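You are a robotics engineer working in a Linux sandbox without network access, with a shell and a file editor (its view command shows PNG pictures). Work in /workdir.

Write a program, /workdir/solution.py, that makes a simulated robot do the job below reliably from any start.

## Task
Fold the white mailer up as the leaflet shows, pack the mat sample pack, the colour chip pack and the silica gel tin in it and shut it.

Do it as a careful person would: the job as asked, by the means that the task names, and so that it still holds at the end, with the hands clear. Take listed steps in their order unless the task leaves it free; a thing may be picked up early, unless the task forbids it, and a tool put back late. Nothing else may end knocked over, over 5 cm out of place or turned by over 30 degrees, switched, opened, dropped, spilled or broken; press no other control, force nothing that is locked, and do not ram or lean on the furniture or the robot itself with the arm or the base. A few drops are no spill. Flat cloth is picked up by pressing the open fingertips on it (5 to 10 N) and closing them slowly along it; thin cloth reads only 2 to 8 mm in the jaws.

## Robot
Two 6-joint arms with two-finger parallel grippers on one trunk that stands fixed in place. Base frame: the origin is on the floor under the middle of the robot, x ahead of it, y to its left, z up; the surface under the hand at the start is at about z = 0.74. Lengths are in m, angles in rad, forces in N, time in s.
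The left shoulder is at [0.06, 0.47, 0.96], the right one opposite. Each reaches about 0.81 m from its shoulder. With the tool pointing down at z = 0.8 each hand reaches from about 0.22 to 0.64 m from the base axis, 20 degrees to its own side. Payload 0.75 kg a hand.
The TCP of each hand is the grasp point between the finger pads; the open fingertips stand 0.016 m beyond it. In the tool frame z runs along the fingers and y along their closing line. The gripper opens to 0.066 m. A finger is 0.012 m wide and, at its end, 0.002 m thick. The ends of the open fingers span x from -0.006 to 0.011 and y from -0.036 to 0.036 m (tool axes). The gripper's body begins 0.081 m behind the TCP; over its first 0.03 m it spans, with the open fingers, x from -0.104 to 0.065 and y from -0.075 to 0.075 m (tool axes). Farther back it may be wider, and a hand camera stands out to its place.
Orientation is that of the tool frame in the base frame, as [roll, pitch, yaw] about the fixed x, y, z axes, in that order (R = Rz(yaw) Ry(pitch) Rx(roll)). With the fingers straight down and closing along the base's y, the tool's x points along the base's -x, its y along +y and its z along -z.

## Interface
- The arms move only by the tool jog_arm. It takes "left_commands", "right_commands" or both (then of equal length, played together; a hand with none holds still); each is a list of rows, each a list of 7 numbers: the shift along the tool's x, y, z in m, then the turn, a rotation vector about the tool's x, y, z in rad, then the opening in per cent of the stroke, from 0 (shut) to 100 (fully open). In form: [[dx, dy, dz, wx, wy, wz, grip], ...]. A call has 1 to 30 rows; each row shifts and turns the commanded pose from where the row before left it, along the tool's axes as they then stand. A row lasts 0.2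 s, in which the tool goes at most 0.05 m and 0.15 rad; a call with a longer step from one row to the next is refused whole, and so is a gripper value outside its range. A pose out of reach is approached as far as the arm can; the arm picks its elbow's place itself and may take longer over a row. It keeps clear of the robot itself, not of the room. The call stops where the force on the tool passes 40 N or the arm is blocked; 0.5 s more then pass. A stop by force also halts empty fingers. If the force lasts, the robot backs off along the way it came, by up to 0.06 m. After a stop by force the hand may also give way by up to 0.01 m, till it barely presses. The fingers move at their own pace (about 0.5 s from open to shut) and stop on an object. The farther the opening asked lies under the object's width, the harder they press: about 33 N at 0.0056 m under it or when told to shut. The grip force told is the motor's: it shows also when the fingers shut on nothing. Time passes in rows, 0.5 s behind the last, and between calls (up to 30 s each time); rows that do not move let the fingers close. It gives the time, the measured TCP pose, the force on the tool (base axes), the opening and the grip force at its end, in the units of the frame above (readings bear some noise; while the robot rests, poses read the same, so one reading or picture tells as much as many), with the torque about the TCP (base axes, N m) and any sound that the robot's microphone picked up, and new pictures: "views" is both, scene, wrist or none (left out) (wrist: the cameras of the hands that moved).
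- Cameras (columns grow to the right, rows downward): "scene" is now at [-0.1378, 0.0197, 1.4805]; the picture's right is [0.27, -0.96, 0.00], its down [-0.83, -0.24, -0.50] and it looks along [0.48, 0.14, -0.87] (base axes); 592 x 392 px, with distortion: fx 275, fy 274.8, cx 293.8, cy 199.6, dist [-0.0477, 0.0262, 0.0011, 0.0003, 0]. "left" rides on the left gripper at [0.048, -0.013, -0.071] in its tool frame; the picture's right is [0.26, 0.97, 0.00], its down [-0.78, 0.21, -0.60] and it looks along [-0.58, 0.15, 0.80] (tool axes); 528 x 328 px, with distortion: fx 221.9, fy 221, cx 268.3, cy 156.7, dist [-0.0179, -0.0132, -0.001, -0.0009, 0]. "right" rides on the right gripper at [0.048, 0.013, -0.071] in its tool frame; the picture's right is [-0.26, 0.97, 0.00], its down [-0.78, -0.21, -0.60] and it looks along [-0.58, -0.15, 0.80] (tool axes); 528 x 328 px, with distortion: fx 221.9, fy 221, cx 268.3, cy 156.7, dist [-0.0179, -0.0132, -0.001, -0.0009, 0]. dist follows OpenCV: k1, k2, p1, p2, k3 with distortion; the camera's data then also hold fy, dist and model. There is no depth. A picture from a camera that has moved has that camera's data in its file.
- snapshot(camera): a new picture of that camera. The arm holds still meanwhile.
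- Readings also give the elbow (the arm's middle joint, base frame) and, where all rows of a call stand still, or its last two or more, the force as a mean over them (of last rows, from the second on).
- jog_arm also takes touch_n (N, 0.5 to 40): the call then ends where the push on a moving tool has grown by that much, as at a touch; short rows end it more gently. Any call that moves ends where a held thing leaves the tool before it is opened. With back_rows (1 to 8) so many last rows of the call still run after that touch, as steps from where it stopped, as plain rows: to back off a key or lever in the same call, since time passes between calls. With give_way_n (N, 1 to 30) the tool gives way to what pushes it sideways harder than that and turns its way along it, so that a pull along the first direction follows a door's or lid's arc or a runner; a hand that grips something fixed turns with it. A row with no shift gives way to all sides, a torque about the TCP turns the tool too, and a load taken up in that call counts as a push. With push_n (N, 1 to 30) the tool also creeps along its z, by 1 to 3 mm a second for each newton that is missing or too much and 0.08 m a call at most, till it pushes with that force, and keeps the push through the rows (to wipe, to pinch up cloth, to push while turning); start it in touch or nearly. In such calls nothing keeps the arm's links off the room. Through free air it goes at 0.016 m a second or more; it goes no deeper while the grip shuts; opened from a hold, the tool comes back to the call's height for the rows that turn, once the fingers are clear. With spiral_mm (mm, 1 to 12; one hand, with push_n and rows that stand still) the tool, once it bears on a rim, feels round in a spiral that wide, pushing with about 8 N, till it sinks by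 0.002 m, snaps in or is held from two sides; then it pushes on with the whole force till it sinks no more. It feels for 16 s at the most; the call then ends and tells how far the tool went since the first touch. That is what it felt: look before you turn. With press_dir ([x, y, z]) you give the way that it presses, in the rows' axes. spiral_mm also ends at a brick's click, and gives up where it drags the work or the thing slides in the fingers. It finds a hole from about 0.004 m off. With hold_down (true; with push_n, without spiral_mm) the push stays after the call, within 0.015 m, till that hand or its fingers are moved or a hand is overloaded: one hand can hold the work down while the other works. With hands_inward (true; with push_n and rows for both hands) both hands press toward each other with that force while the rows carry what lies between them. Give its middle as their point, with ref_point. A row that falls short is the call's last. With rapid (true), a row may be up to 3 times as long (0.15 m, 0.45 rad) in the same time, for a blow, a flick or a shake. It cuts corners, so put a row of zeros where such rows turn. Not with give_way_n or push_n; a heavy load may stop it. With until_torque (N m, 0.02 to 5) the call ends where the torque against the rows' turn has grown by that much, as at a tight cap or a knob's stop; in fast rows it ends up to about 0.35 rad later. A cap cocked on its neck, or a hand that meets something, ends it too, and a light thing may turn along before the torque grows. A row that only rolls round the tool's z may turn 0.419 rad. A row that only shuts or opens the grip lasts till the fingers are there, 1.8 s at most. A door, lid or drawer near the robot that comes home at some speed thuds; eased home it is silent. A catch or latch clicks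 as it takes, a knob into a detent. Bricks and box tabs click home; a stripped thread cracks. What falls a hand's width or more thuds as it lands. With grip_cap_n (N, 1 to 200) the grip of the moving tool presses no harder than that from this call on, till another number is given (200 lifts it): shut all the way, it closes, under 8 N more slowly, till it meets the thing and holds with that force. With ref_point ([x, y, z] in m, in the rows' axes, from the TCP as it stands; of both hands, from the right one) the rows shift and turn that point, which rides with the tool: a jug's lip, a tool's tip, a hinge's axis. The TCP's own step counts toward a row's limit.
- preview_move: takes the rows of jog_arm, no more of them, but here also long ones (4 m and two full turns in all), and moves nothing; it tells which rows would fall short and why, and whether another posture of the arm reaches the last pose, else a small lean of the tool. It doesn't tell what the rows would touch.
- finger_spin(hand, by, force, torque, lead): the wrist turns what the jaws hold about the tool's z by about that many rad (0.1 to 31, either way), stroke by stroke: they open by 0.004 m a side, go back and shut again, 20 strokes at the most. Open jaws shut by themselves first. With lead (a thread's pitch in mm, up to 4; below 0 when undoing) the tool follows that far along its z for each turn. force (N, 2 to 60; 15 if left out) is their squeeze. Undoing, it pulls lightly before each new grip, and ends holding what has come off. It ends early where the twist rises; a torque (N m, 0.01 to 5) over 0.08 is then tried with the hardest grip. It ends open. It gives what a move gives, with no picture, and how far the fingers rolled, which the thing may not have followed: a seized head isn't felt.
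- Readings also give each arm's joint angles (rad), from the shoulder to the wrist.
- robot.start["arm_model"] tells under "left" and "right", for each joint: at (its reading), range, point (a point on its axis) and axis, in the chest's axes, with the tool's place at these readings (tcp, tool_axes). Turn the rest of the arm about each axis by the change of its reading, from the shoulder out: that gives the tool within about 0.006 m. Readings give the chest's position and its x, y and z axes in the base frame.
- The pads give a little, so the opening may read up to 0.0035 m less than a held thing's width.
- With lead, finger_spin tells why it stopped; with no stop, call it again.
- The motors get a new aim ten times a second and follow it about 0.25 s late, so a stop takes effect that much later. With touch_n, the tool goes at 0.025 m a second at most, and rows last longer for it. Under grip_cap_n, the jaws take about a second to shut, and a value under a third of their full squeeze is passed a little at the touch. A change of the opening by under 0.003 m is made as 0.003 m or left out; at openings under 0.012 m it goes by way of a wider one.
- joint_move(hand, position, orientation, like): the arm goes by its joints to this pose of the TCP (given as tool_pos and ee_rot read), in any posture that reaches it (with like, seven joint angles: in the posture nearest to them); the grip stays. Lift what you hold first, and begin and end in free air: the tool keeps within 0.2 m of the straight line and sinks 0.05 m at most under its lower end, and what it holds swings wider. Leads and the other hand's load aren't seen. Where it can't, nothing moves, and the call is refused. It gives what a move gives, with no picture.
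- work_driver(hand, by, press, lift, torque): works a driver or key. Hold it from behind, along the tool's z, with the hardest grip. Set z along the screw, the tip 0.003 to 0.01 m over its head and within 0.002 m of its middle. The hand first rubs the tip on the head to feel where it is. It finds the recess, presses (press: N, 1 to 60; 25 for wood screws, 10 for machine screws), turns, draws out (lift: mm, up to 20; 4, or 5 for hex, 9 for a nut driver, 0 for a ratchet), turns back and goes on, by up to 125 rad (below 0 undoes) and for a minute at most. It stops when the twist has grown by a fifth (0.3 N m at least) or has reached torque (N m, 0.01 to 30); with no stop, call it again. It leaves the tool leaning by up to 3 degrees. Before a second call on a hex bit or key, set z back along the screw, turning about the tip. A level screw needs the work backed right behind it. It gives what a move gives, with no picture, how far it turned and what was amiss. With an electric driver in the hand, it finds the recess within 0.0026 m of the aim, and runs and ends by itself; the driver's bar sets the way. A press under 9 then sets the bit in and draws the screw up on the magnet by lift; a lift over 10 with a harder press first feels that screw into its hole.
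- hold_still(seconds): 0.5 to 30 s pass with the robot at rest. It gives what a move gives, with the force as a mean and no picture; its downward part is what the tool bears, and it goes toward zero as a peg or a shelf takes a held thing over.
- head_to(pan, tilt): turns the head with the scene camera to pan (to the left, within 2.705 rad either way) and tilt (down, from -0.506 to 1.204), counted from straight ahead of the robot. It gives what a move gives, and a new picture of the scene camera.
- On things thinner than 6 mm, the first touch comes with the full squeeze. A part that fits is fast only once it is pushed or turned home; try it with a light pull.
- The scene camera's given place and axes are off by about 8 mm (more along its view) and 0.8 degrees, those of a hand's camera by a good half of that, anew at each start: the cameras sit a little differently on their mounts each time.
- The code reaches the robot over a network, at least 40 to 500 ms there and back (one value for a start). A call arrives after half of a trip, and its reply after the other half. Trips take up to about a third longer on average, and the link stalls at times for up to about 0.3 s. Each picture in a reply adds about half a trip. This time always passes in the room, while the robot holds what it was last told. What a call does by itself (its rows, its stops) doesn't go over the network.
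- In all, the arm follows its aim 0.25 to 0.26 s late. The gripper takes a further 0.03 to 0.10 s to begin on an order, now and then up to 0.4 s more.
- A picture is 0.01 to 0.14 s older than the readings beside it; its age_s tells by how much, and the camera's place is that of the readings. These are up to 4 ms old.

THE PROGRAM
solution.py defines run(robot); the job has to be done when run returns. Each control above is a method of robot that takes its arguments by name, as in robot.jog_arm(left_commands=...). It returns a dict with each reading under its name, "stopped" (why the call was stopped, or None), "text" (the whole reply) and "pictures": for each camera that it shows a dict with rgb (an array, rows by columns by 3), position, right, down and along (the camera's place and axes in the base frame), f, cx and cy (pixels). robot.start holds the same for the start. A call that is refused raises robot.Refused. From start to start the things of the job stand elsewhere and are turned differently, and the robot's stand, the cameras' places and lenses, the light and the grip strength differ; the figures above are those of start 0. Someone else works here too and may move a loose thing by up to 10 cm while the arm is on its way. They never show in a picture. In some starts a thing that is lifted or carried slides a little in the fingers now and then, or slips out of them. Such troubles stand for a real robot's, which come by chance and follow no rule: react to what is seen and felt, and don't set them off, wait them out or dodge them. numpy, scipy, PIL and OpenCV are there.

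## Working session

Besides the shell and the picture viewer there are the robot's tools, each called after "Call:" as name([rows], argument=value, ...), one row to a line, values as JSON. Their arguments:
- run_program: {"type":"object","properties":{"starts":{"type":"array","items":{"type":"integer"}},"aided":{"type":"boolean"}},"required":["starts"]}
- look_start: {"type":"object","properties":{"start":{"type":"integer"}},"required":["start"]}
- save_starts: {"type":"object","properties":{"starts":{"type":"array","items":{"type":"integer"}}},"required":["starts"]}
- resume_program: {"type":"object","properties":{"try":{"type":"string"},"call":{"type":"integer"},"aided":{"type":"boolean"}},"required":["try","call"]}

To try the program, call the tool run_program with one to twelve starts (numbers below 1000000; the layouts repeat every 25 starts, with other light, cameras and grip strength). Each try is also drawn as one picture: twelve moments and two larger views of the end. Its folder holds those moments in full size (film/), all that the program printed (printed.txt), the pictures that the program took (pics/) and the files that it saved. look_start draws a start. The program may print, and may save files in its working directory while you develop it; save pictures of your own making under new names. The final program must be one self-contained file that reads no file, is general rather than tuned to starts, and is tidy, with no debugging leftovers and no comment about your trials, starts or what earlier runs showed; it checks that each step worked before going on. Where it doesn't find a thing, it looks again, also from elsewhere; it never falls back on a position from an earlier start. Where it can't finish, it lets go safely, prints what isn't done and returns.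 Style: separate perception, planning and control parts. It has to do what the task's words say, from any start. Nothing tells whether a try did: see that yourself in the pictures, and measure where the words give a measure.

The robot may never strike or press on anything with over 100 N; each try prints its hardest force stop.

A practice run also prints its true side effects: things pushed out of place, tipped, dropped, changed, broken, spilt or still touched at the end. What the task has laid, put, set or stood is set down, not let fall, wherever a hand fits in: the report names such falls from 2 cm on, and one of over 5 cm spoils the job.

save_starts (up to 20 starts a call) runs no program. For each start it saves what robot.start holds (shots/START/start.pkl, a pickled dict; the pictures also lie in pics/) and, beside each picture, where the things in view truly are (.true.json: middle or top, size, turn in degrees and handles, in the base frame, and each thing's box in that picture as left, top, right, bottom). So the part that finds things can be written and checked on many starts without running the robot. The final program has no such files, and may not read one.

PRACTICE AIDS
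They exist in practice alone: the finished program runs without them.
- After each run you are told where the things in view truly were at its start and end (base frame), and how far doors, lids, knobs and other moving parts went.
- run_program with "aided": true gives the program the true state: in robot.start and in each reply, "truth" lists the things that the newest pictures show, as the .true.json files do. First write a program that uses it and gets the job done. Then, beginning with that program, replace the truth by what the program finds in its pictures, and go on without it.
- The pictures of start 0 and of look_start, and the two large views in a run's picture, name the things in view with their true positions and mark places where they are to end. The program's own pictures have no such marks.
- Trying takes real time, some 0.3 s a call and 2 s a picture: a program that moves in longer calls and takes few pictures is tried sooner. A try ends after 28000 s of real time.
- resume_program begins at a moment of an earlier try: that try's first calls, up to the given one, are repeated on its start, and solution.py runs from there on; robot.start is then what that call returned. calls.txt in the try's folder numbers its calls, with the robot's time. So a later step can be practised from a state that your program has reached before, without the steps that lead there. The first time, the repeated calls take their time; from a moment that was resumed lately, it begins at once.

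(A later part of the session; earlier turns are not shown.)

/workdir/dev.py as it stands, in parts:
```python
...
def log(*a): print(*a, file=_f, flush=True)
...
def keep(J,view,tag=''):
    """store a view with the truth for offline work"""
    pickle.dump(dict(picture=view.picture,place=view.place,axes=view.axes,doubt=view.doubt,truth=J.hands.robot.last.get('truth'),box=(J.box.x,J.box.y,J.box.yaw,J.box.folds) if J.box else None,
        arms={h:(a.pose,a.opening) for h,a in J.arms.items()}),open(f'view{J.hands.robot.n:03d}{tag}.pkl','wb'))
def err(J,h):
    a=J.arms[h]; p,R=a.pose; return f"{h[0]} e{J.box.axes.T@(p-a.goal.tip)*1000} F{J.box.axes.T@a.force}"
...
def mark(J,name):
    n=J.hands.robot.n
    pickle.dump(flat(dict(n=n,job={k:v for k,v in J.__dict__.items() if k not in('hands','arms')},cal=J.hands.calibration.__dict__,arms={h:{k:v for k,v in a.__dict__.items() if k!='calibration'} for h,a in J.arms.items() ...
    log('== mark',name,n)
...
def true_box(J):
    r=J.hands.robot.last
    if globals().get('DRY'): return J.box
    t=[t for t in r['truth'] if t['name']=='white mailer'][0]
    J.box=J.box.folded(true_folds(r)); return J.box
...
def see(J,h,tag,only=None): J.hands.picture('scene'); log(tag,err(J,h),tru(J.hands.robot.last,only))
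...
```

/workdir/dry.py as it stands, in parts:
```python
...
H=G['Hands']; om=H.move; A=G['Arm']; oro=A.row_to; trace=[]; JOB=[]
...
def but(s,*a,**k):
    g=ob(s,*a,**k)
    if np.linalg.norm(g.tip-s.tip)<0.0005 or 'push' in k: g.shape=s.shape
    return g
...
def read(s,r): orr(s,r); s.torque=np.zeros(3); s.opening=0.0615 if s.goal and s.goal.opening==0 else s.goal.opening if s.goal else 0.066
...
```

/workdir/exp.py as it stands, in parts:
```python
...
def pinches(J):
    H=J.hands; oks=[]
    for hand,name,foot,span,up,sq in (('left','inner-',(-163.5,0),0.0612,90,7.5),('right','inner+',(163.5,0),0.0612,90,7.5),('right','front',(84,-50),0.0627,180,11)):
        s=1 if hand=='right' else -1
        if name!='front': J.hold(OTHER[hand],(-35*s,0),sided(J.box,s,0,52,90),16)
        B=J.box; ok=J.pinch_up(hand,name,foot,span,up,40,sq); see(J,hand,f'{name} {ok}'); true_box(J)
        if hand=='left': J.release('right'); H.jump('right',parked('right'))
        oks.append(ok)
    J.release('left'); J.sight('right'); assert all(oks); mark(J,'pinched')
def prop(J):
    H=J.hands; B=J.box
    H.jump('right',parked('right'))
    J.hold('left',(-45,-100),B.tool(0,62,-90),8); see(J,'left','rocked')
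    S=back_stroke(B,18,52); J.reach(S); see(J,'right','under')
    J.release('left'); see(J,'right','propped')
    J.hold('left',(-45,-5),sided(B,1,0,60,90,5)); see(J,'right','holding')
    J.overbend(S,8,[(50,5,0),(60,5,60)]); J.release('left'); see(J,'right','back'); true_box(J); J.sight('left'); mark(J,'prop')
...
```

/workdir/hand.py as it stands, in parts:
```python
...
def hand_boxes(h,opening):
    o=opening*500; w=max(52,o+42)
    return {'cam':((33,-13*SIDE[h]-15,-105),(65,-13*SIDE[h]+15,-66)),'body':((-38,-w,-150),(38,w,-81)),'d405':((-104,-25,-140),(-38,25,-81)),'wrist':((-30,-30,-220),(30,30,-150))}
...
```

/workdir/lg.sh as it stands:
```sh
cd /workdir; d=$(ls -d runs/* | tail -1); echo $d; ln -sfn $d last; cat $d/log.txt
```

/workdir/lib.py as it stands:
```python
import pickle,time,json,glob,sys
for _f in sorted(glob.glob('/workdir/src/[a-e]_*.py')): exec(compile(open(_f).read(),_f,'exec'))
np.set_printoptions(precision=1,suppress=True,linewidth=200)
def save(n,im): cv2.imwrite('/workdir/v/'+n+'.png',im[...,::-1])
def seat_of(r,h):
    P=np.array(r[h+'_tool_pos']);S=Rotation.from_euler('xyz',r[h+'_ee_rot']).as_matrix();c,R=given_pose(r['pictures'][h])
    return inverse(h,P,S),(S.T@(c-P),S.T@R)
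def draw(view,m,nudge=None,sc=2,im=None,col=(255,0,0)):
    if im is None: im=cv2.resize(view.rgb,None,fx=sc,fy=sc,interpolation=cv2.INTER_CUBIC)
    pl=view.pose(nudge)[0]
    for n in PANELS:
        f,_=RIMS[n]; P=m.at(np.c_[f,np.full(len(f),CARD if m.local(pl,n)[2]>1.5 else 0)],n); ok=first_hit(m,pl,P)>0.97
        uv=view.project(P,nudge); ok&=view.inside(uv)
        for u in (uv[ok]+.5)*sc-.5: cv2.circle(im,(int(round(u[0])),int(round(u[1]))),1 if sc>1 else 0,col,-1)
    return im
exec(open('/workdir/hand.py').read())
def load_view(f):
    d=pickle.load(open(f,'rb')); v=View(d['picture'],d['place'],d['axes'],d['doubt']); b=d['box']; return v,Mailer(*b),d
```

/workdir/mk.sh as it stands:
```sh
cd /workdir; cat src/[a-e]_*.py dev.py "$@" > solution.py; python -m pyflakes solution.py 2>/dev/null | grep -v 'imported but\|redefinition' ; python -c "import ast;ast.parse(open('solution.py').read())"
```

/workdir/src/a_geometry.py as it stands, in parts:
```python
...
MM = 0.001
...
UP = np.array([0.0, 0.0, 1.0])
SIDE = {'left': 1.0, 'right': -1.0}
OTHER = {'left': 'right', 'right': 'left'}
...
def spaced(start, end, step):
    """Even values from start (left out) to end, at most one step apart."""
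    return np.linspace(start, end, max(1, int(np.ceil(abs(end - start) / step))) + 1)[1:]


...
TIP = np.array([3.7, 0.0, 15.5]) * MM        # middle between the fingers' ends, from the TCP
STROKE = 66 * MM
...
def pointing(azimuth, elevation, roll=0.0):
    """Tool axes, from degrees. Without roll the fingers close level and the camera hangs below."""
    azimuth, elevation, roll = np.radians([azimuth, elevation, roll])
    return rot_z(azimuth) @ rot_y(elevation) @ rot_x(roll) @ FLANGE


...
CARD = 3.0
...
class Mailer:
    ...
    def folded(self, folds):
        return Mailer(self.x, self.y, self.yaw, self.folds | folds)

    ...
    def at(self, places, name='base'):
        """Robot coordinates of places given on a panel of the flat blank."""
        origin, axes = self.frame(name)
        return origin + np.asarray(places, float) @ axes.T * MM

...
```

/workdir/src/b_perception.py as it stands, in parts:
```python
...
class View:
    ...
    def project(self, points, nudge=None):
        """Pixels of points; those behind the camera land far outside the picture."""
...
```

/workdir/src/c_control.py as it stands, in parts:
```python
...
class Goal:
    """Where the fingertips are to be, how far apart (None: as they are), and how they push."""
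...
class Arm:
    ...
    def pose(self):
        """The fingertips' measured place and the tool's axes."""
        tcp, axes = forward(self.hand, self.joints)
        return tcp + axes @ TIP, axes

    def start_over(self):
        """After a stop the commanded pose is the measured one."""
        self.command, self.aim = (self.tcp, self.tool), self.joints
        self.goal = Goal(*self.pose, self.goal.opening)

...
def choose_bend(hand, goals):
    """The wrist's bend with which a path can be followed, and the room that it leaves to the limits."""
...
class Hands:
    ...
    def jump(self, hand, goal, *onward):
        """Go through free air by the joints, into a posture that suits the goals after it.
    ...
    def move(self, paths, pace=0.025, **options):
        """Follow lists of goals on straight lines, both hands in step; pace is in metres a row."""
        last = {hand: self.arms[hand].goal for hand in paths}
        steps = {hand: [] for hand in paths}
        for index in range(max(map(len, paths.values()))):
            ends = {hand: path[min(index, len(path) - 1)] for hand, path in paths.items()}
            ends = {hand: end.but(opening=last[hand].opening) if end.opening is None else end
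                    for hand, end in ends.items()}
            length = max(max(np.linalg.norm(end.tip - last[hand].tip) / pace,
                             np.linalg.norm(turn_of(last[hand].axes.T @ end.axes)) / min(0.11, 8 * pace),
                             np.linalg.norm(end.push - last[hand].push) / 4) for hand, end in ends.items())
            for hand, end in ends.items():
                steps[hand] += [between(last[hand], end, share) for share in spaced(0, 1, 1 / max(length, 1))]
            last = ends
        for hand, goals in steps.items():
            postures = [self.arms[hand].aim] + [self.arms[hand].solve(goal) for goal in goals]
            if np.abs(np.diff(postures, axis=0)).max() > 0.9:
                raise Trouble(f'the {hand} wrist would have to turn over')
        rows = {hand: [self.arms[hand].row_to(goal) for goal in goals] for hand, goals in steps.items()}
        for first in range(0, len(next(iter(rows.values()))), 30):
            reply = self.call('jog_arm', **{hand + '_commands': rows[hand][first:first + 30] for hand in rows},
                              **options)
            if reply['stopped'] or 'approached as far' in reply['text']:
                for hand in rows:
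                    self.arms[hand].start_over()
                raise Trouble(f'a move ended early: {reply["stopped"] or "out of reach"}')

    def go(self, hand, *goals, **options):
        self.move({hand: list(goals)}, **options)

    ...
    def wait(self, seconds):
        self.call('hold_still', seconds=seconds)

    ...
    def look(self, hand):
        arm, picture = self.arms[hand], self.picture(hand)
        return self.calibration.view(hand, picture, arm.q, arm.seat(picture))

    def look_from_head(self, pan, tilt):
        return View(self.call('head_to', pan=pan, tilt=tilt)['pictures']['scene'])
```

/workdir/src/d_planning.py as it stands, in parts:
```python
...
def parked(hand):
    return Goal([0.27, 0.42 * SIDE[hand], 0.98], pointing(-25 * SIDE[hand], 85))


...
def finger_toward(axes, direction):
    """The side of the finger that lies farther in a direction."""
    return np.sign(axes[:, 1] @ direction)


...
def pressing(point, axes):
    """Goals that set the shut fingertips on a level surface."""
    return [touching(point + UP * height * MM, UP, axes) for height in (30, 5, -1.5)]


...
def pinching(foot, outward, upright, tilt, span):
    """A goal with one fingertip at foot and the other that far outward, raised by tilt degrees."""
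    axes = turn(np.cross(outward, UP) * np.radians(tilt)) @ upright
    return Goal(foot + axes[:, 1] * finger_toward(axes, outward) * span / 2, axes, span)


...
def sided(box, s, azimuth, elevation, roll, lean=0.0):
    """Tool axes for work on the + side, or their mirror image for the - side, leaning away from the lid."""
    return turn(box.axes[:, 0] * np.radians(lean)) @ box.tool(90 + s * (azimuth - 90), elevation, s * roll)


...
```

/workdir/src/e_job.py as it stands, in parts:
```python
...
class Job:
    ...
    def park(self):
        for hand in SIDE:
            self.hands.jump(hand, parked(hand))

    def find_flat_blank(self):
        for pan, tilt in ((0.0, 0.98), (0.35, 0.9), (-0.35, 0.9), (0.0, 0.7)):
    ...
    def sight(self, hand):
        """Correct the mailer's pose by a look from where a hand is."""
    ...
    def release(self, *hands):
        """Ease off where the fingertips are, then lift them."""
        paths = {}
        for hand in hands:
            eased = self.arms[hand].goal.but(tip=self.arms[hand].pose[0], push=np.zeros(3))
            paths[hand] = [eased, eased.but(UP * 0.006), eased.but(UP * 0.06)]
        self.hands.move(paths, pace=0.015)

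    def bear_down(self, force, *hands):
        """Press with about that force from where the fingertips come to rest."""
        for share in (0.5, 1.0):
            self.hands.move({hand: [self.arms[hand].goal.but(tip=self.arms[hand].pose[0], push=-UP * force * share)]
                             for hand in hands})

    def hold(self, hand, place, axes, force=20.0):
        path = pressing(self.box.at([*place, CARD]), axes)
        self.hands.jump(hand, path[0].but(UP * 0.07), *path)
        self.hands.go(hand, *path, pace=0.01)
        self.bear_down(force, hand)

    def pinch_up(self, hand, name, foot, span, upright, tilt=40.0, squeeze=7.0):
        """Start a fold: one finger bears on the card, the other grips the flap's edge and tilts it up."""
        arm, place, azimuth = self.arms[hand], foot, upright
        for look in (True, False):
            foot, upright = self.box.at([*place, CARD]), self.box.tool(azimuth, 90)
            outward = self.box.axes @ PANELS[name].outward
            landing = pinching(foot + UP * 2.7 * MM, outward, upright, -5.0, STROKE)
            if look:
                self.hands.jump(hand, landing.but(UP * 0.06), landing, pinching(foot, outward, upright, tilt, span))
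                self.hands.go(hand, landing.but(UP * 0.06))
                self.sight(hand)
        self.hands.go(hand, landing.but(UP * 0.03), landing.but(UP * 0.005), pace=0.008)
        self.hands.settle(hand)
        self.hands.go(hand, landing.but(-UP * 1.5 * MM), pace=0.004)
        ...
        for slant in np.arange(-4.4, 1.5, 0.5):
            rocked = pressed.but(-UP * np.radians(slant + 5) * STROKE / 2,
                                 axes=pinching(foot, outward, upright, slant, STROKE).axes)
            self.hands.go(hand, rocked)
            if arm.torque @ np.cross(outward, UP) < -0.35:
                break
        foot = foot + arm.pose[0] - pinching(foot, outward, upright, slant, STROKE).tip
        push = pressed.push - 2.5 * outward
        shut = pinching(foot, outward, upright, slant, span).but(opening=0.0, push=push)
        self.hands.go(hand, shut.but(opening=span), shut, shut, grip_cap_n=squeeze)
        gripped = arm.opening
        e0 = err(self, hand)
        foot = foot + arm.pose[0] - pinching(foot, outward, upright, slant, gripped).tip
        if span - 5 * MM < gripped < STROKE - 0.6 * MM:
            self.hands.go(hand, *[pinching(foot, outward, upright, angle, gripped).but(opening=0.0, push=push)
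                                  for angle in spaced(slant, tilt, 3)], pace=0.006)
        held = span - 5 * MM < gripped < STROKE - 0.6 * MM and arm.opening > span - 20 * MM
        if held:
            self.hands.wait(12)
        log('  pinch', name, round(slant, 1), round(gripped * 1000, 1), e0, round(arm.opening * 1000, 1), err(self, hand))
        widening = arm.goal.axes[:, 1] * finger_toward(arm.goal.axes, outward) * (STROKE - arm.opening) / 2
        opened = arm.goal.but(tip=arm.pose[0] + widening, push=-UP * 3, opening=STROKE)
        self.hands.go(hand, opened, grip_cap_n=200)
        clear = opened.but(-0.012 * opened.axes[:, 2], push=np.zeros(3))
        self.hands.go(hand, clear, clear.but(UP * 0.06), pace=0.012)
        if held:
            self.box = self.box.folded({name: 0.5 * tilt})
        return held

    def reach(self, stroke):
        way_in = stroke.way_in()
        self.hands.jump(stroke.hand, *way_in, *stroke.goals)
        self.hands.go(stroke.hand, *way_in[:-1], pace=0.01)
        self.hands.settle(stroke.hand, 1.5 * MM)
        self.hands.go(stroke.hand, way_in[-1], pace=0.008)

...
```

```bash
cd /workdir && python - <<'E'
p='src/e_job.py'; s=open(p).read()
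s=s.replace("""    def hold(self, hand, place, axes, force=20.0):
        path = pressing(self.box.at([*place, CARD]), axes)
        self.hands.jump(hand, path[0].but(UP * 0.07), *path)
        self.hands.go(hand, *path, pace=0.01)
        self.bear_down(force, hand)
""","""    def hover(self, hand, place, axes):
        path = pressing(self.box.at([*place, CARD]), axes)
        self.hands.jump(hand, path[0].but(UP * 0.07), *path)
        self.hands.go(hand, path[0], pace=0.012)

    def hold(self, hand, place, axes, force=20.0, hovering=False):
        if not hovering:
            self.hover(hand, place, axes)
        self.hands.go(hand, *pressing(self.box.at([*place, CARD]), axes), pace=0.01)
        self.bear_down(force, hand)
""")
s=s.replace("""        if held:
            self.hands.wait(12)
""","""        if held:
            self.hold(OTHER[hand], *holder, 14.0, hovering=True)
            self.hands.wait(8)
""")
s=s.replace("""        arm, place, azimuth = self.arms[hand], foot, upright
""","""        arm, place, azimuth = self.arms[hand], foot, upright
        holder = (35 * SIDE[hand], 0), sided(self.box, -SIDE[hand], 0, 52, 90)
        self.hover(OTHER[hand], *holder)
""")
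s=s.replace("""        if held:
            self.box = self.box.folded({name: 0.5 * tilt})
""","""        if held:
            self.release(OTHER[hand])
            self.box = self.box.folded({name: 0.5 * tilt})
""")
open(p,'w').write(s)
p='exp.py'; s=open(p).read()
s=s.replace("0.0627,180,11)","0.0627,180,9)").replace("(84,-50)","(78,-50)")
s=s.replace("""        if name!='front': J.hold(OTHER[hand],(-35*s,0),sided(J.box,s,0,52,90),16)
""","")
s=s.replace("if hand=='left': J.release('right'); H.jump('right',parked('right'))","if hand=='left': H.jump('right',parked('right'))")
s=s.replace("J.release('left'); J.sight('right'); assert","assert")
open(p,'w').write(s)
E
sh mk.sh exp.py;  python dry.py | grep -v 'pinch_up.*tip/\|bear_down\|release\|wing+:-[12]\|ear+:0'
```

```text
 call 156 pinch_up:1119 n26 room 0.04 
 call 162 pinch_up:1130 n8 room 0.03 
 call 168 hold:1083 n5 room 0.42 l/tip/front:-5@4 l/fing/front:-5@4
 call 173 reach:1139 n9 room 0.15 l/tip/front:-5@8 l/fing/front:-5@8
 call 268 roll:1251 n8 room 0.47 r/tip/inner+:-4@0 r/fing/outer+:-1@2 r/fing/top+:-1@2
```

Call:
resume_program(try="028_start7", call=73, aided=true)

```text
start 7: the program ran to its end; ended at 278 s after 74 calls; force stops 0; side effects: none; picture: runs/041_start7/film.png
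truly, at the start (base frame, m): white mailer middle [0.354, 0.041, 0.741], turned -92.0 degrees; mat sample pack middle [0.621, -0.254, 0.748], turned 118.0 degrees; white mailer inside top [0.358, 0.041, 0.743], turned -92.0 degrees; colour chip pack middle [0.417, 0.331, 0.748], turned -97.0 degrees; silica gel tin middle [0.554, 0.305, 0.748], turned -56.0 degrees; white mailer left inner wall middle [0.36, 0.237, 0.741], turned to 0.0 degrees (shut 90.0, open 0.0); white mailer right front ear middle [0.269, -0.075, 0.741], turned to -0.0 degrees (shut 90.0, open 0.0); white mailer right outer wall middle [0.351, -0.088, 0.741], turned to -0.0 degrees (shut 90.0, open 0.0); white mailer left wall top middle [0.359, 0.204, 0.741], turned to 0.0 degrees (shut 90.0, open 0.0); white mailer right wall top middle [0.35, -0.122, 0.741], turned to 0.0 degrees (shut 90.0, open 0.0); white mailer right inner wall middle [0.349, -0.155, 0.741], turned to 0.0 degrees (shut 90.0, open 0.0); white mailer front wall middle [0.272, 0.043, 0.741], turned to -0.0 degrees (shut 90.0, open 0.0); white mailer left back ear middle [0.439, 0.156, 0.741], turned to 0.0 degrees (shut 90.0, open 0.0); white mailer left outer wall middle [0.358, 0.17, 0.741], turned to -0.0 degrees (shut 90.0, open 0.0); white mailer left lid wing middle [0.522, 0.145, 0.741], turned to 0.0 degrees (shut 90.0, open 0.0); white mailer right back ear middle [0.433, -0.079, 0.741], turned to 0.0 degrees (shut 90.0, open 0.0)
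truly, at the end (base frame, m): white mailer middle [0.407, -0.004, 0.742], turned -91.0 degrees; mat sample pack middle [0.621, -0.254, 0.748], turned 118.0 degrees; white mailer inside top [0.411, -0.004, 0.743], turned -91.0 degrees; colour chip pack middle [0.417, 0.331, 0.748], turned -97.0 degrees; silica gel tin middle [0.554, 0.305, 0.748], turned -56.0 degrees; white mailer right front ear middle [0.323, -0.12, 0.748], turned to 0.0 degrees (shut 90.0, open 0.0); white mailer right outer wall middle [0.404, -0.133, 0.742], turned to 0.5 degrees (shut 90.0, open 0.0); white mailer left outer wall middle [0.41, 0.125, 0.742], turned to 0.0 degrees (shut 90.0, open 0.0); white mailer front wall middle [0.325, -0.002, 0.748], turned to 12.5 degrees (shut 90.0, open 0.0); white mailer back wall middle [0.49, -0.006, 0.742], turned to -0.3 degrees (shut 90.0, open 0.0); white mailer left back ear middle [0.491, 0.112, 0.742], turned to 0.1 degrees (shut 90.0, open 0.0); white mailer right wall top middle [0.403, -0.166, 0.742], turned to -0.7 degrees (shut 90.0, open 0.0); white mailer left front ear middle [0.329, 0.116, 0.748], turned to 0.0 degrees (shut 90.0, open 0.0); white mailer left wall top middle [0.411, 0.159, 0.742], turned to -0.1 degrees (shut 90.0, open 0.0); white mailer right inner wall middle [0.402, -0.198, 0.753], turned to 21.6 degrees (shut 90.0, open 0.0); white mailer right back ear middle [0.485, -0.124, 0.742], turned to 0.0 degrees (shut 90.0, open 0.0)
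truly, parts that move: white mailer left inner wall turns from 90 (shut) to 0 (open) degrees: 0 at the start, 0 to 42 on the way, 20.6 at the end; white mailer right front ear turns from 90 (shut) to 0 (open) degrees: -0 at the start, -0 to -0 on the way, 0 at the end; white mailer right outer wall turns from 90 (shut) to 0 (open) degrees: -0 at the start, -0.2 to 0.8 on the way, 0.5 at the end; white mailer left wall top turns from 90 (shut) to 0 (open) degrees: 0 at the start, -0.1 to 1.2 on the way, -0.1 at the end; white mailer right wall top turns from 90 (shut) to 0 (open) degrees: 0 at the start, -0.7 to 6 on the way, -0.7 at the end; white mailer right inner wall turns from 90 (shut) to 0 (open) degrees: 0 at the start, 0 to 43.7 on the way, 21.6 at the end; white mailer front wall turns from 90 (shut) to 0 (open) degrees: -0 at the start, -0 to 39.5 on the way, 12.5 at the end; white mailer left back ear turns from 90 (shut) to 0 (open) degrees: 0 at the start, 0 to 0.1 on the way, 0.1 at the end
```

```bash
cd /workdir && sh lg.sh
```

```text
runs/041_start7
   sight 79/150 d(-0.1,-1.0,-0.8)
   landed l e[0.7 0.4 2.2] F[-1.8 -3.5  6.7]
  pinch inner- -1.9 60.2 l e[0.  0.1 0.3] F[-7.4 -6.2 24.4] 57.5 l e[1.2 0.4 0.5] F[-5.  -2.4 21.7]
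inner- True l e[0.8 2.5 1.7] F[ 2.2  1.3 -1.7] box [417.   2. 741.] -91 t0 inner-=21
   sight 77/142 d(-1.0,-1.4,-0.9)
   landed r e[ 1.5 -1.4  0.8] F[ 0.6 -1.2  1.7]
  pinch inner+ -3.4 62.0 r e[ 0.4  0.1 -0. ] F[ 3.7 -2.  21.7] 55.5 r e[ 2.5 -2.8 -4.8] F[ 1.9  0.5 15.4]
inner+ True r e[1.1 0.4 1.3] F[-0.4  0.7 -3.1] box [418.   2. 741.] -92 t0 inner+=22
   sight 125/237 d(-1.8,-3.4,0.1)
   landed r e[-0.1  0.3  0.7] F[ 0.9 -0.2  5.8]
   ! 147 stopped in row 5 (right hand): the held thing left the tool; the commanded pose is now the measured one
x; ok=J.pinch_up(hand,name,foot,span,up,40,sq); see(J,hand,f'{name} {ok}'); true_box(J)
                ~~~~~~~~~~^^^^^^^^^^^^^^^^^^^^^^^^^^^^^^
  File "solution.py", line 1123, in pinch_up
    self.hold(OTHER[hand], *holder, 14.0, hovering=True)
    ~~~~~~~~~^^^^^^^^^^^^^^^^^^^^^^^^^^^^^^^^^^^^^^^^^^^
  File "solution.py", line 1083, in hold
    self.hands.go(hand, *pressing(self.box.at([*place, CARD]), axes), pace=0.01)
    ~~~~~~~~~~~~~^^^^^^^^^^^^^^^^^^^^^^^^^^^^^^^^^^^^^^^^^^^^^^^^^^^^^^^^^^^^^^^
  File "solution.py", line 724, in go
    self.move({hand: list(goals)}, **options)
    ~~~~~~~~~^^^^^^^^^^^^^^^^^^^^^^^^^^^^^^^^
  File "solution.py", line 721, in move
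    raise Trouble(f'a move ended early: {reply["stopped"] or "out of reach"}')
<run_path>.Trouble: a move ended early: stopped in row 5 (right hand): the held thing left the tool; the commanded pose is now the measured one

calls 147 time 101
```

```bash
cd /workdir && python - <<'E'
p='src/e_job.py'; s=open(p).read()
a=s.index("        shut = pinching(foot, outward, upright, slant, span)"); b=s.index("    def reach(self")
s=s[:a]+'''        narrow = span - 11 * MM
        shut = pinching(foot, outward, upright, slant, span).but(opening=narrow, push=push)
        self.hands.go(hand, shut.but(opening=span), shut, shut, grip_cap_n=squeeze)
        gripped = arm.opening
        e0 = err(self, hand)
        foot = foot + arm.pose[0] - pinching(foot, outward, upright, slant, gripped).tip
        try:
            if span - 5 * MM < gripped < STROKE - 0.6 * MM:
                self.hands.go(hand, *[pinching(foot, outward, upright, angle, gripped).but(opening=narrow, push=push)
                                      for angle in spaced(slant, tilt, 3)], pace=0.008)
                self.hold(OTHER[hand], *holder, 14.0, hovering=True)
                if arm.opening > narrow + MM:
                    self.hands.wait(8)
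        except Trouble:
            pass
        held = narrow + MM < arm.opening < STROKE - 0.6 * MM
        log('  pinch', name, round(slant, 1), round(gripped * 1000, 1), e0, round(arm.opening * 1000, 1), err(self, hand))
        widening = arm.goal.axes[:, 1] * finger_toward(arm.goal.axes, outward) * (STROKE - arm.opening) / 2
        opened = arm.goal.but(tip=arm.pose[0] + widening, push=-UP * 3, opening=STROKE)
        self.hands.go(hand, opened, grip_cap_n=200)
        clear = opened.but(-0.012 * opened.axes[:, 2], push=np.zeros(3))
        self.hands.go(hand, clear, clear.but(UP * 0.06), pace=0.012)
        self.release(OTHER[hand])
        if held:
            self.box = self.box.folded({name: 0.5 * tilt})
        return held

'''+s[b:]
open(p,'w').write(s)
p='src/c_control.py'; s=open(p).read()
s=s.replace("""                for hand in rows:
                    self.arms[hand].start_over()
""","""                for hand in SIDE:
                    if hand in rows or hand + ' hand' in (reply['stopped'] or ''):
                        self.arms[hand].start_over()
""")
open(p,'w').write(s)
p='exp.py'; s=open(p).read()
a=s.index("        B=J.box; ok="); b=s.index("def prop")
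s=s[:a]+"""        for attempt in range(3):
            ok=J.pinch_up(hand,name,foot,span,up,40,sq); see(J,hand,f'{name} {ok}'); true_box(J)
            if J.box.folds[name]>14: break
        if hand=='left': H.jump('right',parked('right'))
    mark(J,'pinched')
"""+s[b:]
open(p,'w').write(s)
E
sh mk.sh exp.py;  python dry.py | grep -v 'pinch_up.*tip/\|bear_down\|release\|wing+:-[12]\|ear+:0' | tail
```

```text
 call 331 reach:1144 n9 room 0.39 r/tip/front:-5@8
 call 332 reach:1146 n1 room 0.38 r/fing/front:-1@0
 call 333 overbend:1150 n26 room 0.35 r/fing/front:-1@0
 call 391 reach:1144 n9 room 0.21 r/tip/inner+:-4@8
 call 392 reach:1146 n2 room 0.33 r/tip/inner+:-3@1 r/fing/inner+:-1@1
 call 393 roll:1257 n11 room 0.17 r/tip/inner+:-3@0 r/fing/inner+:-1@0
```

Call:
resume_program(try="028_start7", call=73, aided=true)

```text
start 7: the program ran to its end; ended at 282 s after 78 calls; force stops 0; side effects: sm box is still touched; picture: runs/042_start7/film.png
truly, at the start (base frame, m): white mailer middle [0.354, 0.041, 0.741], turned -92.0 degrees; mat sample pack middle [0.621, -0.254, 0.748], turned 118.0 degrees; white mailer inside top [0.358, 0.041, 0.743], turned -92.0 degrees; colour chip pack middle [0.417, 0.331, 0.748], turned -97.0 degrees; silica gel tin middle [0.554, 0.305, 0.748], turned -56.0 degrees; white mailer left inner wall middle [0.36, 0.237, 0.741], turned to 0.0 degrees (shut 90.0, open 0.0); white mailer right front ear middle [0.269, -0.075, 0.741], turned to -0.0 degrees (shut 90.0, open 0.0); white mailer right outer wall middle [0.351, -0.088, 0.741], turned to -0.0 degrees (shut 90.0, open 0.0); white mailer left wall top middle [0.359, 0.204, 0.741], turned to 0.0 degrees (shut 90.0, open 0.0); white mailer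 right wall top middle [0.35, -0.122, 0.741], turned to 0.0 degrees (shut 90.0, open 0.0); white mailer right inner wall middle [0.349, -0.155, 0.741], turned to 0.0 degrees (shut 90.0, open 0.0); white mailer front wall middle [0.272, 0.043, 0.741], turned to -0.0 degrees (shut 90.0, open 0.0); white mailer left back ear middle [0.439, 0.156, 0.741], turned to 0.0 degrees (shut 90.0, open 0.0); white mailer left outer wall middle [0.358, 0.17, 0.741], turned to -0.0 degrees (shut 90.0, open 0.0); white mailer left lid wing middle [0.522, 0.145, 0.741], turned to 0.0 degrees (shut 90.0, open 0.0); white mailer right back ear middle [0.433, -0.079, 0.741], turned to 0.0 degrees (shut 90.0, open 0.0)
truly, at the end (base frame, m): white mailer middle [0.412, -0.009, 0.752], turned -90.0 degrees; mat sample pack middle [0.621, -0.254, 0.748], turned 118.0 degrees; white mailer inside top [0.416, -0.009, 0.753], turned -90.0 degrees; colour chip pack middle [0.417, 0.331, 0.748], turned -97.0 degrees; silica gel tin middle [0.554, 0.305, 0.748], turned -56.0 degrees; white mailer right front ear middle [0.333, -0.127, 0.772], turned to 0.0 degrees (shut 90.0, open 0.0); white mailer left outer wall middle [0.411, 0.12, 0.746], turned to 1.0 degrees (shut 90.0, open 0.0); white mailer front wall middle [0.332, -0.009, 0.767], turned to 19.3 degrees (shut 90.0, open 0.0); white mailer right outer wall middle [0.413, -0.138, 0.758], turned to 0.2 degrees (shut 90.0, open 0.0); white mailer left back ear middle [0.493, 0.109, 0.742], turned to 1.7 degrees (shut 90.0, open 0.0); white mailer back wall middle [0.495, -0.009, 0.747], turned to 2.1 degrees (shut 90.0, open 0.0); white mailer left wall top middle [0.411, 0.154, 0.745], turned to -0.8 degrees (shut 90.0, open 0.0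); white mailer left front ear middle [0.332, 0.109, 0.761], turned to 0.0 degrees (shut 90.0, open 0.0); white mailer right wall top middle [0.413, -0.172, 0.76], turned to 0.6 degrees (shut 90.0, open 0.0); white mailer left inner wall middle [0.412, 0.185, 0.754], turned to 20.4 degrees (shut 90.0, open 0.0); white mailer right inner wall middle [0.414, -0.202, 0.773], turned to 22.5 degrees (shut 90.0, open 0.0)
truly, parts that move: white mailer left inner wall turns from 90 (shut) to 0 (open) degrees: 0 at the start, 0 to 41.7 on the way, 20.4 at the end; white mailer right front ear turns from 90 (shut) to 0 (open) degrees: -0 at the start, -0 to -0 on the way, 0 at the end; white mailer right outer wall turns from 90 (shut) to 0 (open) degrees: -0 at the start, -0.2 to 0.2 on the way, 0.2 at the end; white mailer left wall top turns from 90 (shut) to 0 (open) degrees: 0 at the start, -0.9 to 0.7 on the way, -0.8 at the end; white mailer right wall top turns from 90 (shut) to 0 (open) degrees: 0 at the start, 0 to 6.8 on the way, 0.6 at the end; white mailer right inner wall turns from 90 (shut) to 0 (open) degrees: 0 at the start, 0 to 45 on the way, 22.5 at the end; white mailer front wall turns from 90 (shut) to 0 (open) degrees: -0 at the start, -0 to 40.4 on the way, 19.3 at the end; white mailer left back ear turns from 90 (shut) to 0 (open) degrees: 0 at the start, 0 to 1.7 on the way, 1.7 at the end
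```

```bash
cd /workdir && sh lg.sh
```

```text
runs/042_start7
   sight 83/152 d(-0.3,-0.9,-0.8)
   landed l e[0.5 0.4 2.3] F[ 0.  -0.7  5.6]
  pinch inner- -2.4 59.5 l e[0.2 0.2 0.1] F[-5.7 -3.5 22.8] 56.3 l e[-0.  -0.  -0.1] F[-2.6  0.5 21.8]
inner- True l e[-0.9  1.   0.9] F[ 1.   0.5 -2.6] box [417.   2. 741.] -91 t0 inner-=20 top-=-1
   sight 80/141 d(-0.8,-1.1,-0.7)
   landed r e[ 0.2 -0.8  0.8] F[ 0.5 -0.5  3.2]
  pinch inner+ -3.4 63.0 r e[ 1.  -0.1 -0. ] F[ 6.5 -3.8 24.7] 60.0 r e[-0.8 -2.8 -4.7] F[ 3.5 -1.9 18.5]
inner+ True r e[ 1.3 -0.7  1.3] F[-4.1  2.6 -1.1] box [417.   3. 741.] -91 t0 inner+=22 top-=-1
   sight 128/239 d(-1.2,-4.0,-0.4)
   landed r e[ 0.6 -0.7  0.8] F[ 4.  -3.3  3.6]
  pinch front -1.4 62.8 r e[-0.2 -0.  -0.1] F[ 6.3 -6.1 22.8] 58.0 r e[-0.9  0.2  2. ] F[-0.8 -1.8 21.7]
   ! 151 stopped in row 7 (right hand): the arm was blocked (hand on the other arm); the commanded pose is now the measured one

  File "solution.py", line 1206, in run
    try: exp(J)
         ~~~^^^
  File "solution.py", line 1259, in exp
    pinches(J); prop(J); walls(J); ears(J,1); roll(J,1)
    ~~~~~~~^^^
  File "solution.py", line 1228, in pinches
    ok=J.pinch_up(hand,name,foot,span,up,40,sq); see(J,hand,f'{name} {ok}'); true_box(J)
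  File "solution.py", line 1135, in pinch_up
    self.hands.go(hand, clear, clear.but(UP * 0.06), pace=0.012)
    ~~~~~~~~~~~~~^^^^^^^^^^^^^^^^^^^^^^^^^^^^^^^^^^^^^^^^^^^^^^^
  File "solution.py", line 725, in go
    self.move({hand: list(goals)}, **options)
    ~~~~~~~~~^^^^^^^^^^^^^^^^^^^^^^^^^^^^^^^^
  File "solution.py", line 722, in move
    raise Trouble(f'a move ended early: {reply["stopped"] or "out of reach"}')
<run_path>.Trouble: a move ended early: stopped in row 7 (right hand): the arm was blocked (hand on the other arm); the commanded pose is now the measured one

calls 151 time 101
```

```bash
cd /workdir && ls last/film; python - <<'E'
from PIL import Image
import glob
fs=sorted(glob.glob('/workdir/last/film/*.png'))[-4:]
print(Image.open(fs[0]).size)
ims=[Image.open(f) for f in fs]
w,h=ims[0].size
W=Image.new('RGB',(1280,800))
for i,im in enumerate(ims):
    W.paste(im.crop((int(w*.25),int(h*.2),int(w*.75),int(h*.2+w*.5*400/640))).resize((640,400),Image.LANCZOS),((i%2)*640,(i//2)*400))
W.save('/workdir/v/a.png')
E
```

```text
00_128s.png
01_129s.png
02_144s.png
03_158s.png
04_174s.png
05_193s.png
06_204s.png
07_229s.png
08_234s.png
09_248s.png
10_277s.png
11_282s.png
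(640, 400)
```

View /workdir/v/a.png

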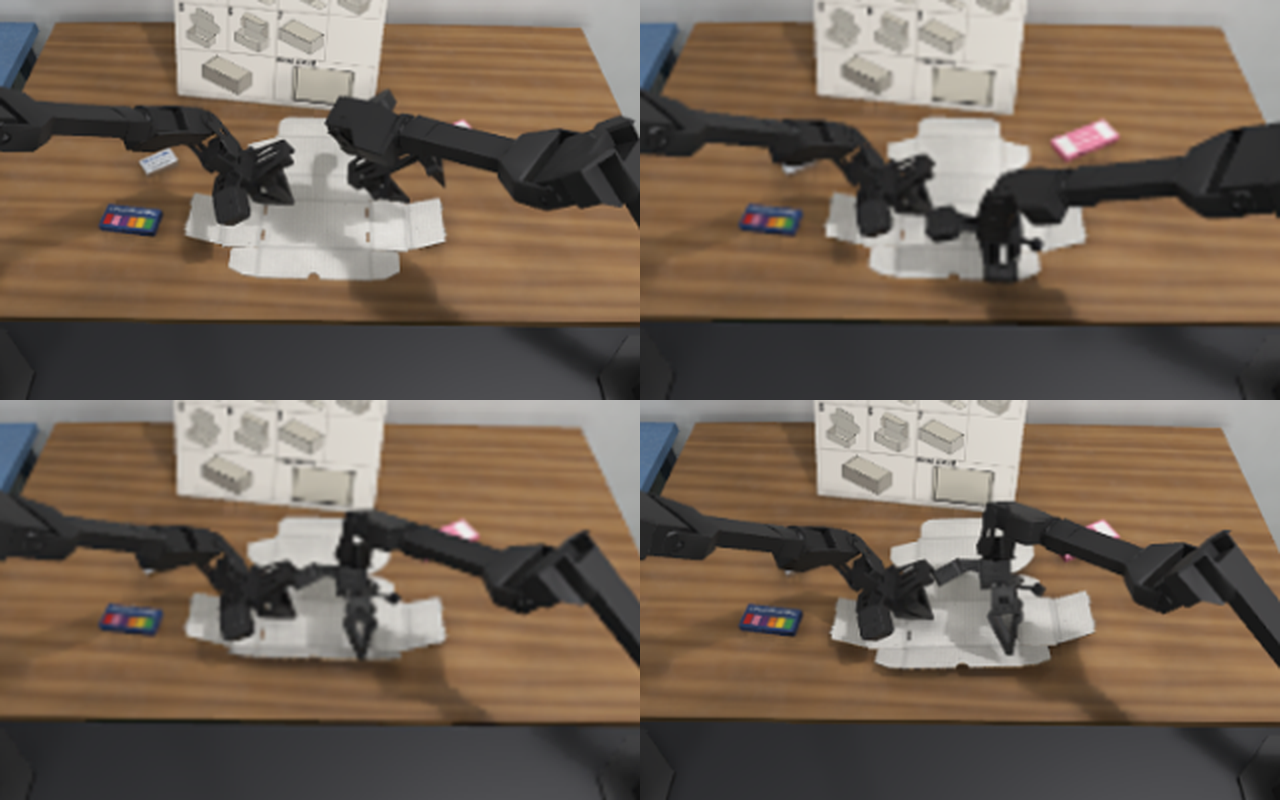

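```bash
cd /workdir && cat > exp2.py <<'E'
RESUME='028_start7/mark_slid.pkl'
def exp(J):
    H=J.hands
    # left camera looks level toward -y at the right hand
    H.jump('left',Goal([0.40,0.10,0.86],pointing(-90,35,180)))
    for az,op in ((180,0.0),(90,0.0),(90,0.066),(135,0.0),(180,0.066)):
        g=Goal([0.42,-0.10,0.80],pointing(az,90),op)
        H.jump('right',g); H.go('right',g,g,g); v=H.look('left'); keep(J,v)
    v=H.look_from_head(0,1.0)
E
sh mk.sh exp2.py; python - <<'E'
exec(open('/workdir/lib.py').read())
for el in (20,35,50):
  for roll in (0,180,170,-170):
    for az in (-90,-80,-100):
      A=pointing(az,el,roll); print(el,roll,az,choose_bend('left',[Goal([0.40,0.10,0.86],A)]),A@[-.58,.15,.8])
E
```

```text
20 0 -90 (-1, np.float64(0.6241056920088704)) [ 0.2 -1.   0.3]
20 0 -80 (-1, np.float64(0.6782806700136584)) [ 0.3 -0.9  0.3]
20 0 -100 (-1, np.float64(0.5588800735726026)) [-0.  -1.   0.3]
20 180 -90 (1, np.float64(0.6089591377085287)) [-0.2 -0.6 -0.8]
20 180 -80 (1, np.float64(0.6622602818312012)) [-0.1 -0.6 -0.8]
20 180 -100 (1, np.float64(0.5443945668765355)) [-0.2 -0.5 -0.8]
20 170 -90 (1, np.float64(0.610159265845921)) [-0.2 -0.6 -0.8]
20 170 -80 (1, np.float64(0.6632520680607463)) [-0.1 -0.6 -0.8]
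20 170 -100 (1, np.float64(0.5457826631113912)) [-0.3 -0.5 -0.8]
20 -170 -90 (1, np.float64(0.6080201551474652)) [-0.  -0.5 -0.8]
20 -170 -80 (1, np.float64(0.6615435149094276)) [ 0.  -0.5 -0.8]
20 -170 -100 (1, np.float64(0.5432568764838491)) [-0.1 -0.5 -0.8]
35 0 -90 (1, np.float64(0.7268577732351024)) [ 0.2 -1.   0. ]
35 0 -80 (1, np.float64(0.6497273039100304)) [ 0.3 -0.9  0. ]
35 0 -100 (1, np.float64(0.6620133599588396)) [-0. -1.  0.]
35 180 -90 (1, np.float64(0.7169453772074562)) [-0.2 -0.3 -0.9]
35 180 -80 (1, np.float64(0.6571586985446396)) [-0.1 -0.3 -0.9]
35 180 -100 (1, np.float64(0.651465852390981)) [-0.2 -0.3 -0.9]
35 170 -90 (1, np.float64(0.7182763464541618)) [-0.2 -0.3 -0.9]
35 170 -80 (1, np.float64(0.6564407548273522)) [-0.2 -0.4 -0.9]
35 170 -100 (1, np.float64(0.6529882535797221)) [-0.3 -0.3 -0.9]
35 -170 -90 (1, np.float64(0.715766988858772)) [-0.  -0.3 -0.9]
35 -170 -80 (1, np.float64(0.6577613719662582)) [ 0.  -0.3 -0.9]
35 -170 -100 (1, np.float64(0.650104832938737)) [-0.1 -0.3 -0.9]
50 0 -90 (1, np.float64(0.7134145817491788)) [ 0.2 -1.  -0.2]
50 0 -80 (1, np.float64(0.5578775596113507)) [ 0.3 -0.9 -0.2]
50 0 -100 (1, np.float64(0.7115828119468781)) [-0.  -1.  -0.2]
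50 180 -90 (1, np.float64(0.7096146363919381)) [-0.2 -0.1 -1. ]
50 180 -80 (1, np.float64(0.5529334085801869)) [-0.1 -0.1 -1. ]
50 180 -100 (1, np.float64(0.7082913363510994)) [-0.2 -0.  -1. ]
50 170 -90 (1, np.float64(0.7084963191195796)) [-0.2 -0.1 -1. ]
50 170 -80 (1, np.float64(0.5517816560672643)) [-0.2 -0.1 -1. ]
50 170 -100 (1, np.float64(0.7098847357069445)) [-0.3 -0.1 -1. ]
50 -170 -90 (1, np.float64(0.7107885006121123)) [-0.  -0.1 -1. ]
50 -170 -80 (1, np.float64(0.5541555556929313)) [-0.  -0.1 -1. ]
50 -170 -100 (1, np.float64(0.7067494043633638)) [-0.1 -0.  -1. ]
```

```bash
cd /workdir && sed -i 's/Goal(\[0.40,0.10,0.86\],pointing(-90,35,180))/Goal([0.41,0.10,0.90],pointing(-100,37,0))/' exp2.py && sh mk.sh exp2.py
```

```text
(no output)
```

Call:
resume_program(try="028_start7", call=73, aided=true)

```text
start 7: the program ran to its end; ended at 149 s after 17 calls; force stops 0; side effects: none; picture: runs/043_start7/film.png
truly, at the start (base frame, m): white mailer middle [0.354, 0.041, 0.741], turned -92.0 degrees; mat sample pack middle [0.621, -0.254, 0.748], turned 118.0 degrees; white mailer inside top [0.358, 0.041, 0.743], turned -92.0 degrees; colour chip pack middle [0.417, 0.331, 0.748], turned -97.0 degrees; silica gel tin middle [0.554, 0.305, 0.748], turned -56.0 degrees; white mailer left inner wall middle [0.36, 0.237, 0.741], turned to 0.0 degrees (shut 90.0, open 0.0); white mailer right front ear middle [0.269, -0.075, 0.741], turned to -0.0 degrees (shut 90.0, open 0.0); white mailer right outer wall middle [0.351, -0.088, 0.741], turned to -0.0 degrees (shut 90.0, open 0.0); white mailer left wall top middle [0.359, 0.204, 0.741], turned to 0.0 degrees (shut 90.0, open 0.0); white mailer right wall top middle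 [0.35, -0.122, 0.741], turned to 0.0 degrees (shut 90.0, open 0.0); white mailer right inner wall middle [0.349, -0.155, 0.741], turned to 0.0 degrees (shut 90.0, open 0.0); white mailer front wall middle [0.272, 0.043, 0.741], turned to -0.0 degrees (shut 90.0, open 0.0); white mailer left back ear middle [0.439, 0.156, 0.741], turned to 0.0 degrees (shut 90.0, open 0.0); white mailer left outer wall middle [0.358, 0.17, 0.741], turned to -0.0 degrees (shut 90.0, open 0.0); white mailer left lid wing middle [0.522, 0.145, 0.741], turned to 0.0 degrees (shut 90.0, open 0.0); white mailer right back ear middle [0.433, -0.079, 0.741], turned to 0.0 degrees (shut 90.0, open 0.0)
truly, at the end (base frame, m): white mailer middle [0.417, 0.002, 0.741], turned -91.0 degrees; mat sample pack middle [0.621, -0.254, 0.748], turned 118.0 degrees; white mailer inside top [0.421, 0.002, 0.743], turned -91.0 degrees; colour chip pack middle [0.417, 0.331, 0.748], turned -97.0 degrees; silica gel tin middle [0.554, 0.305, 0.748], turned -56.0 degrees; white mailer right outer wall middle [0.413, -0.127, 0.742], turned to 0.0 degrees (shut 90.0, open 0.0); white mailer right wall top middle [0.412, -0.16, 0.742], turned to 0.0 degrees (shut 90.0, open 0.0); white mailer right back ear middle [0.495, -0.118, 0.742], turned to 0.0 degrees (shut 90.0, open 0.0); white mailer right front ear middle [0.332, -0.113, 0.742], turned to 0.0 degrees (shut 90.0, open 0.0); white mailer right inner wall middle [0.412, -0.194, 0.742], turned to -0.0 degrees (shut 90.0, open 0.0); white mailer back wall middle [0.5, 0.0, 0.742], turned to 0.0 degrees (shut 90.0, open 0.0); white mailer front wall middle [0.334, 0.004, 0.742], turned to 0.1 degrees (shut 90.0, open 0.0); white mailer left outer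 wall middle [0.42, 0.131, 0.742], turned to 0.0 degrees (shut 90.0, open 0.0); white mailer right lid wing middle [0.578, -0.111, 0.742], turned to 0.0 degrees (shut 90.0, open 0.0); white mailer left wall top middle [0.421, 0.165, 0.742], turned to 0.2 degrees (shut 90.0, open 0.0); white mailer left front ear middle [0.338, 0.122, 0.742], turned to 0.0 degrees (shut 90.0, open 0.0)
truly, parts that move: white mailer left inner wall turns from 90 (shut) to 0 (open) degrees: 0 at the start, 0 to 0.1 on the way, 0.1 at the end; white mailer right front ear turns from 90 (shut) to 0 (open) degrees: -0 at the start, -0 to -0 on the way, 0 at the end; white mailer right outer wall turns from 90 (shut) to 0 (open) degrees: -0 at the start, -0 to -0 on the way, 0 at the end; white mailer left wall top turns from 90 (shut) to 0 (open) degrees: 0 at the start, 0 to 0.2 on the way, 0.2 at the end; white mailer right wall top turns from 90 (shut) to 0 (open) degrees: 0 at the start, 0 to 0 on the way, 0 at the end; white mailer right inner wall turns from 90 (shut) to 0 (open) degrees: 0 at the start, 0 to 0 on the way, -0 at the end; white mailer front wall turns from 90 (shut) to 0 (open) degrees: -0 at the start, -0 to 0.1 on the way, 0.1 at the end; white mailer left back ear turns from 90 (shut) to 0 (open) degrees: 0 at the start, 0 to 0.1 on the way, 0.1 at the end
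```

```bash
cd /workdir && sh lg.sh; cat > t.py <<'E'
exec(open('/workdir/lib.py').read())
ims=[]
for f in sorted(glob.glob('last/view*.pkl')):
    v,m,d=load_view(f); (tip,ax),op=d['arms']['right']
    im=cv2.resize((255*(v.rgb/255.)**0.55).astype(np.uint8),None,fx=2,fy=2,interpolation=cv2.INTER_CUBIC)
    for k,(lo,hi) in hand_boxes('right',op).items():
        C=np.array([[x,y,z] for x in (lo[0],hi[0]) for y in (lo[1],hi[1]) for z in (lo[2],hi[2])])/1000
        uv=(v.project(tip+(C-TIP)@ax.T)+.5)*2-.5
        for i in range(8):
            for b in (1,2,4):
                if not i&b: cv2.line(im,tuple(map(int,uv[i])),tuple(map(int,uv[i|b])),(255,0,0),1)
    ims.append(im[60:560,310:736])
ims.append(ims[0]*0)
save('a',np.vstack([np.hstack(ims[:3]),np.hstack(ims[3:6])]))
E
python t.py
```

```text
runs/043_start7
calls 90 time 12
```

View /workdir/v/a.png

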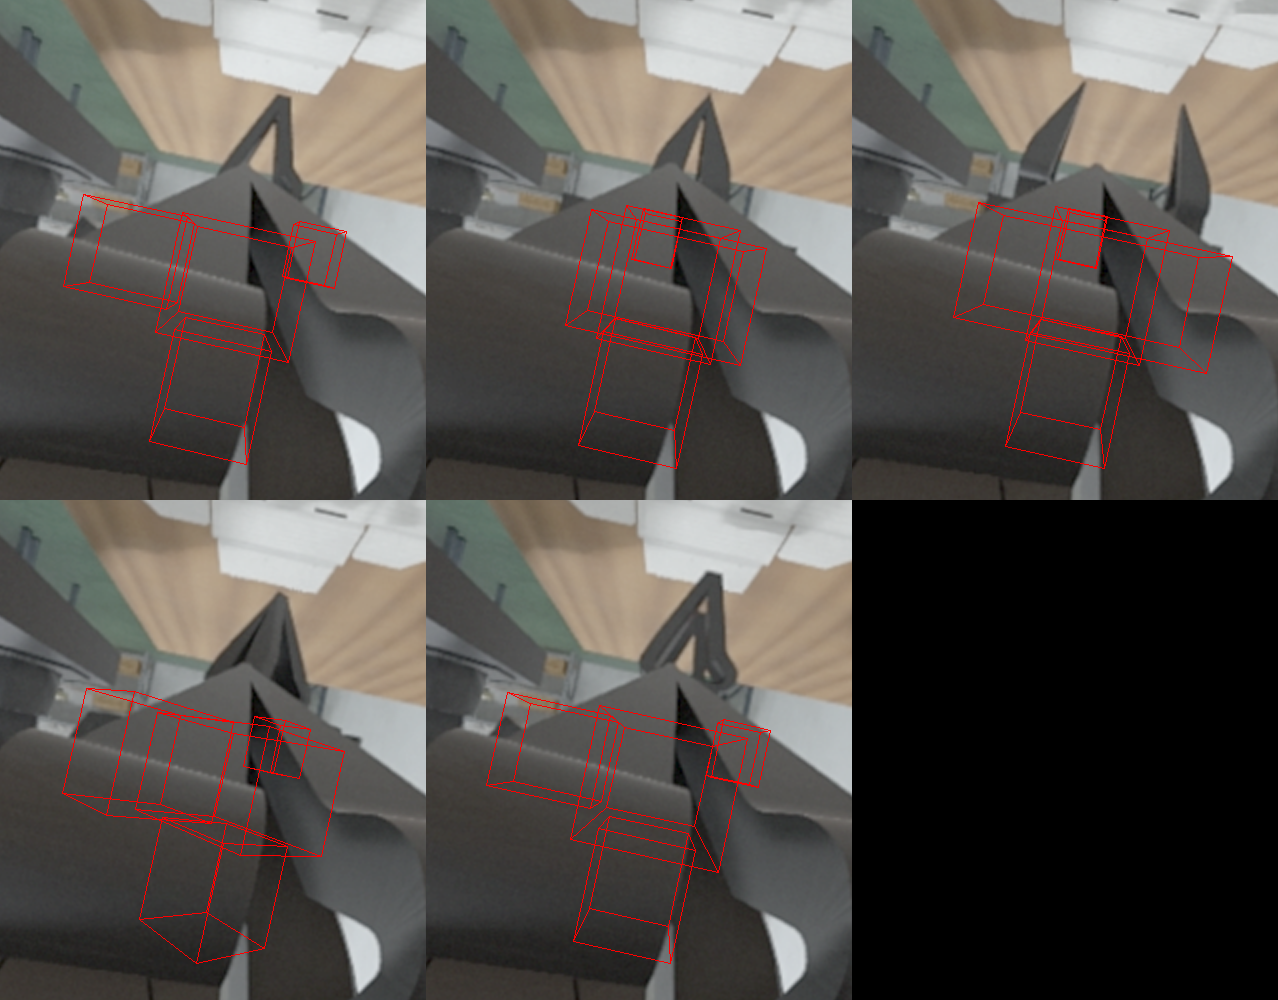

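```bash
cd /workdir && python - <<'E'
p='exp2.py'; s=open(p).read()
s=s.replace("H.jump('left',Goal([0.41,0.10,0.90],pointing(-100,37,0)))","g=Goal([0.40,0.08,1.02],pointing(-100,33,0),0.066); H.jump('left',g); H.go('left',g,g,g)")
s=s.replace("[0.42,-0.10,0.80]","[0.42,-0.10,0.78]")
open(p,'w').write(s)
E
sh mk.sh exp2.py
```

```text
(no output)
```

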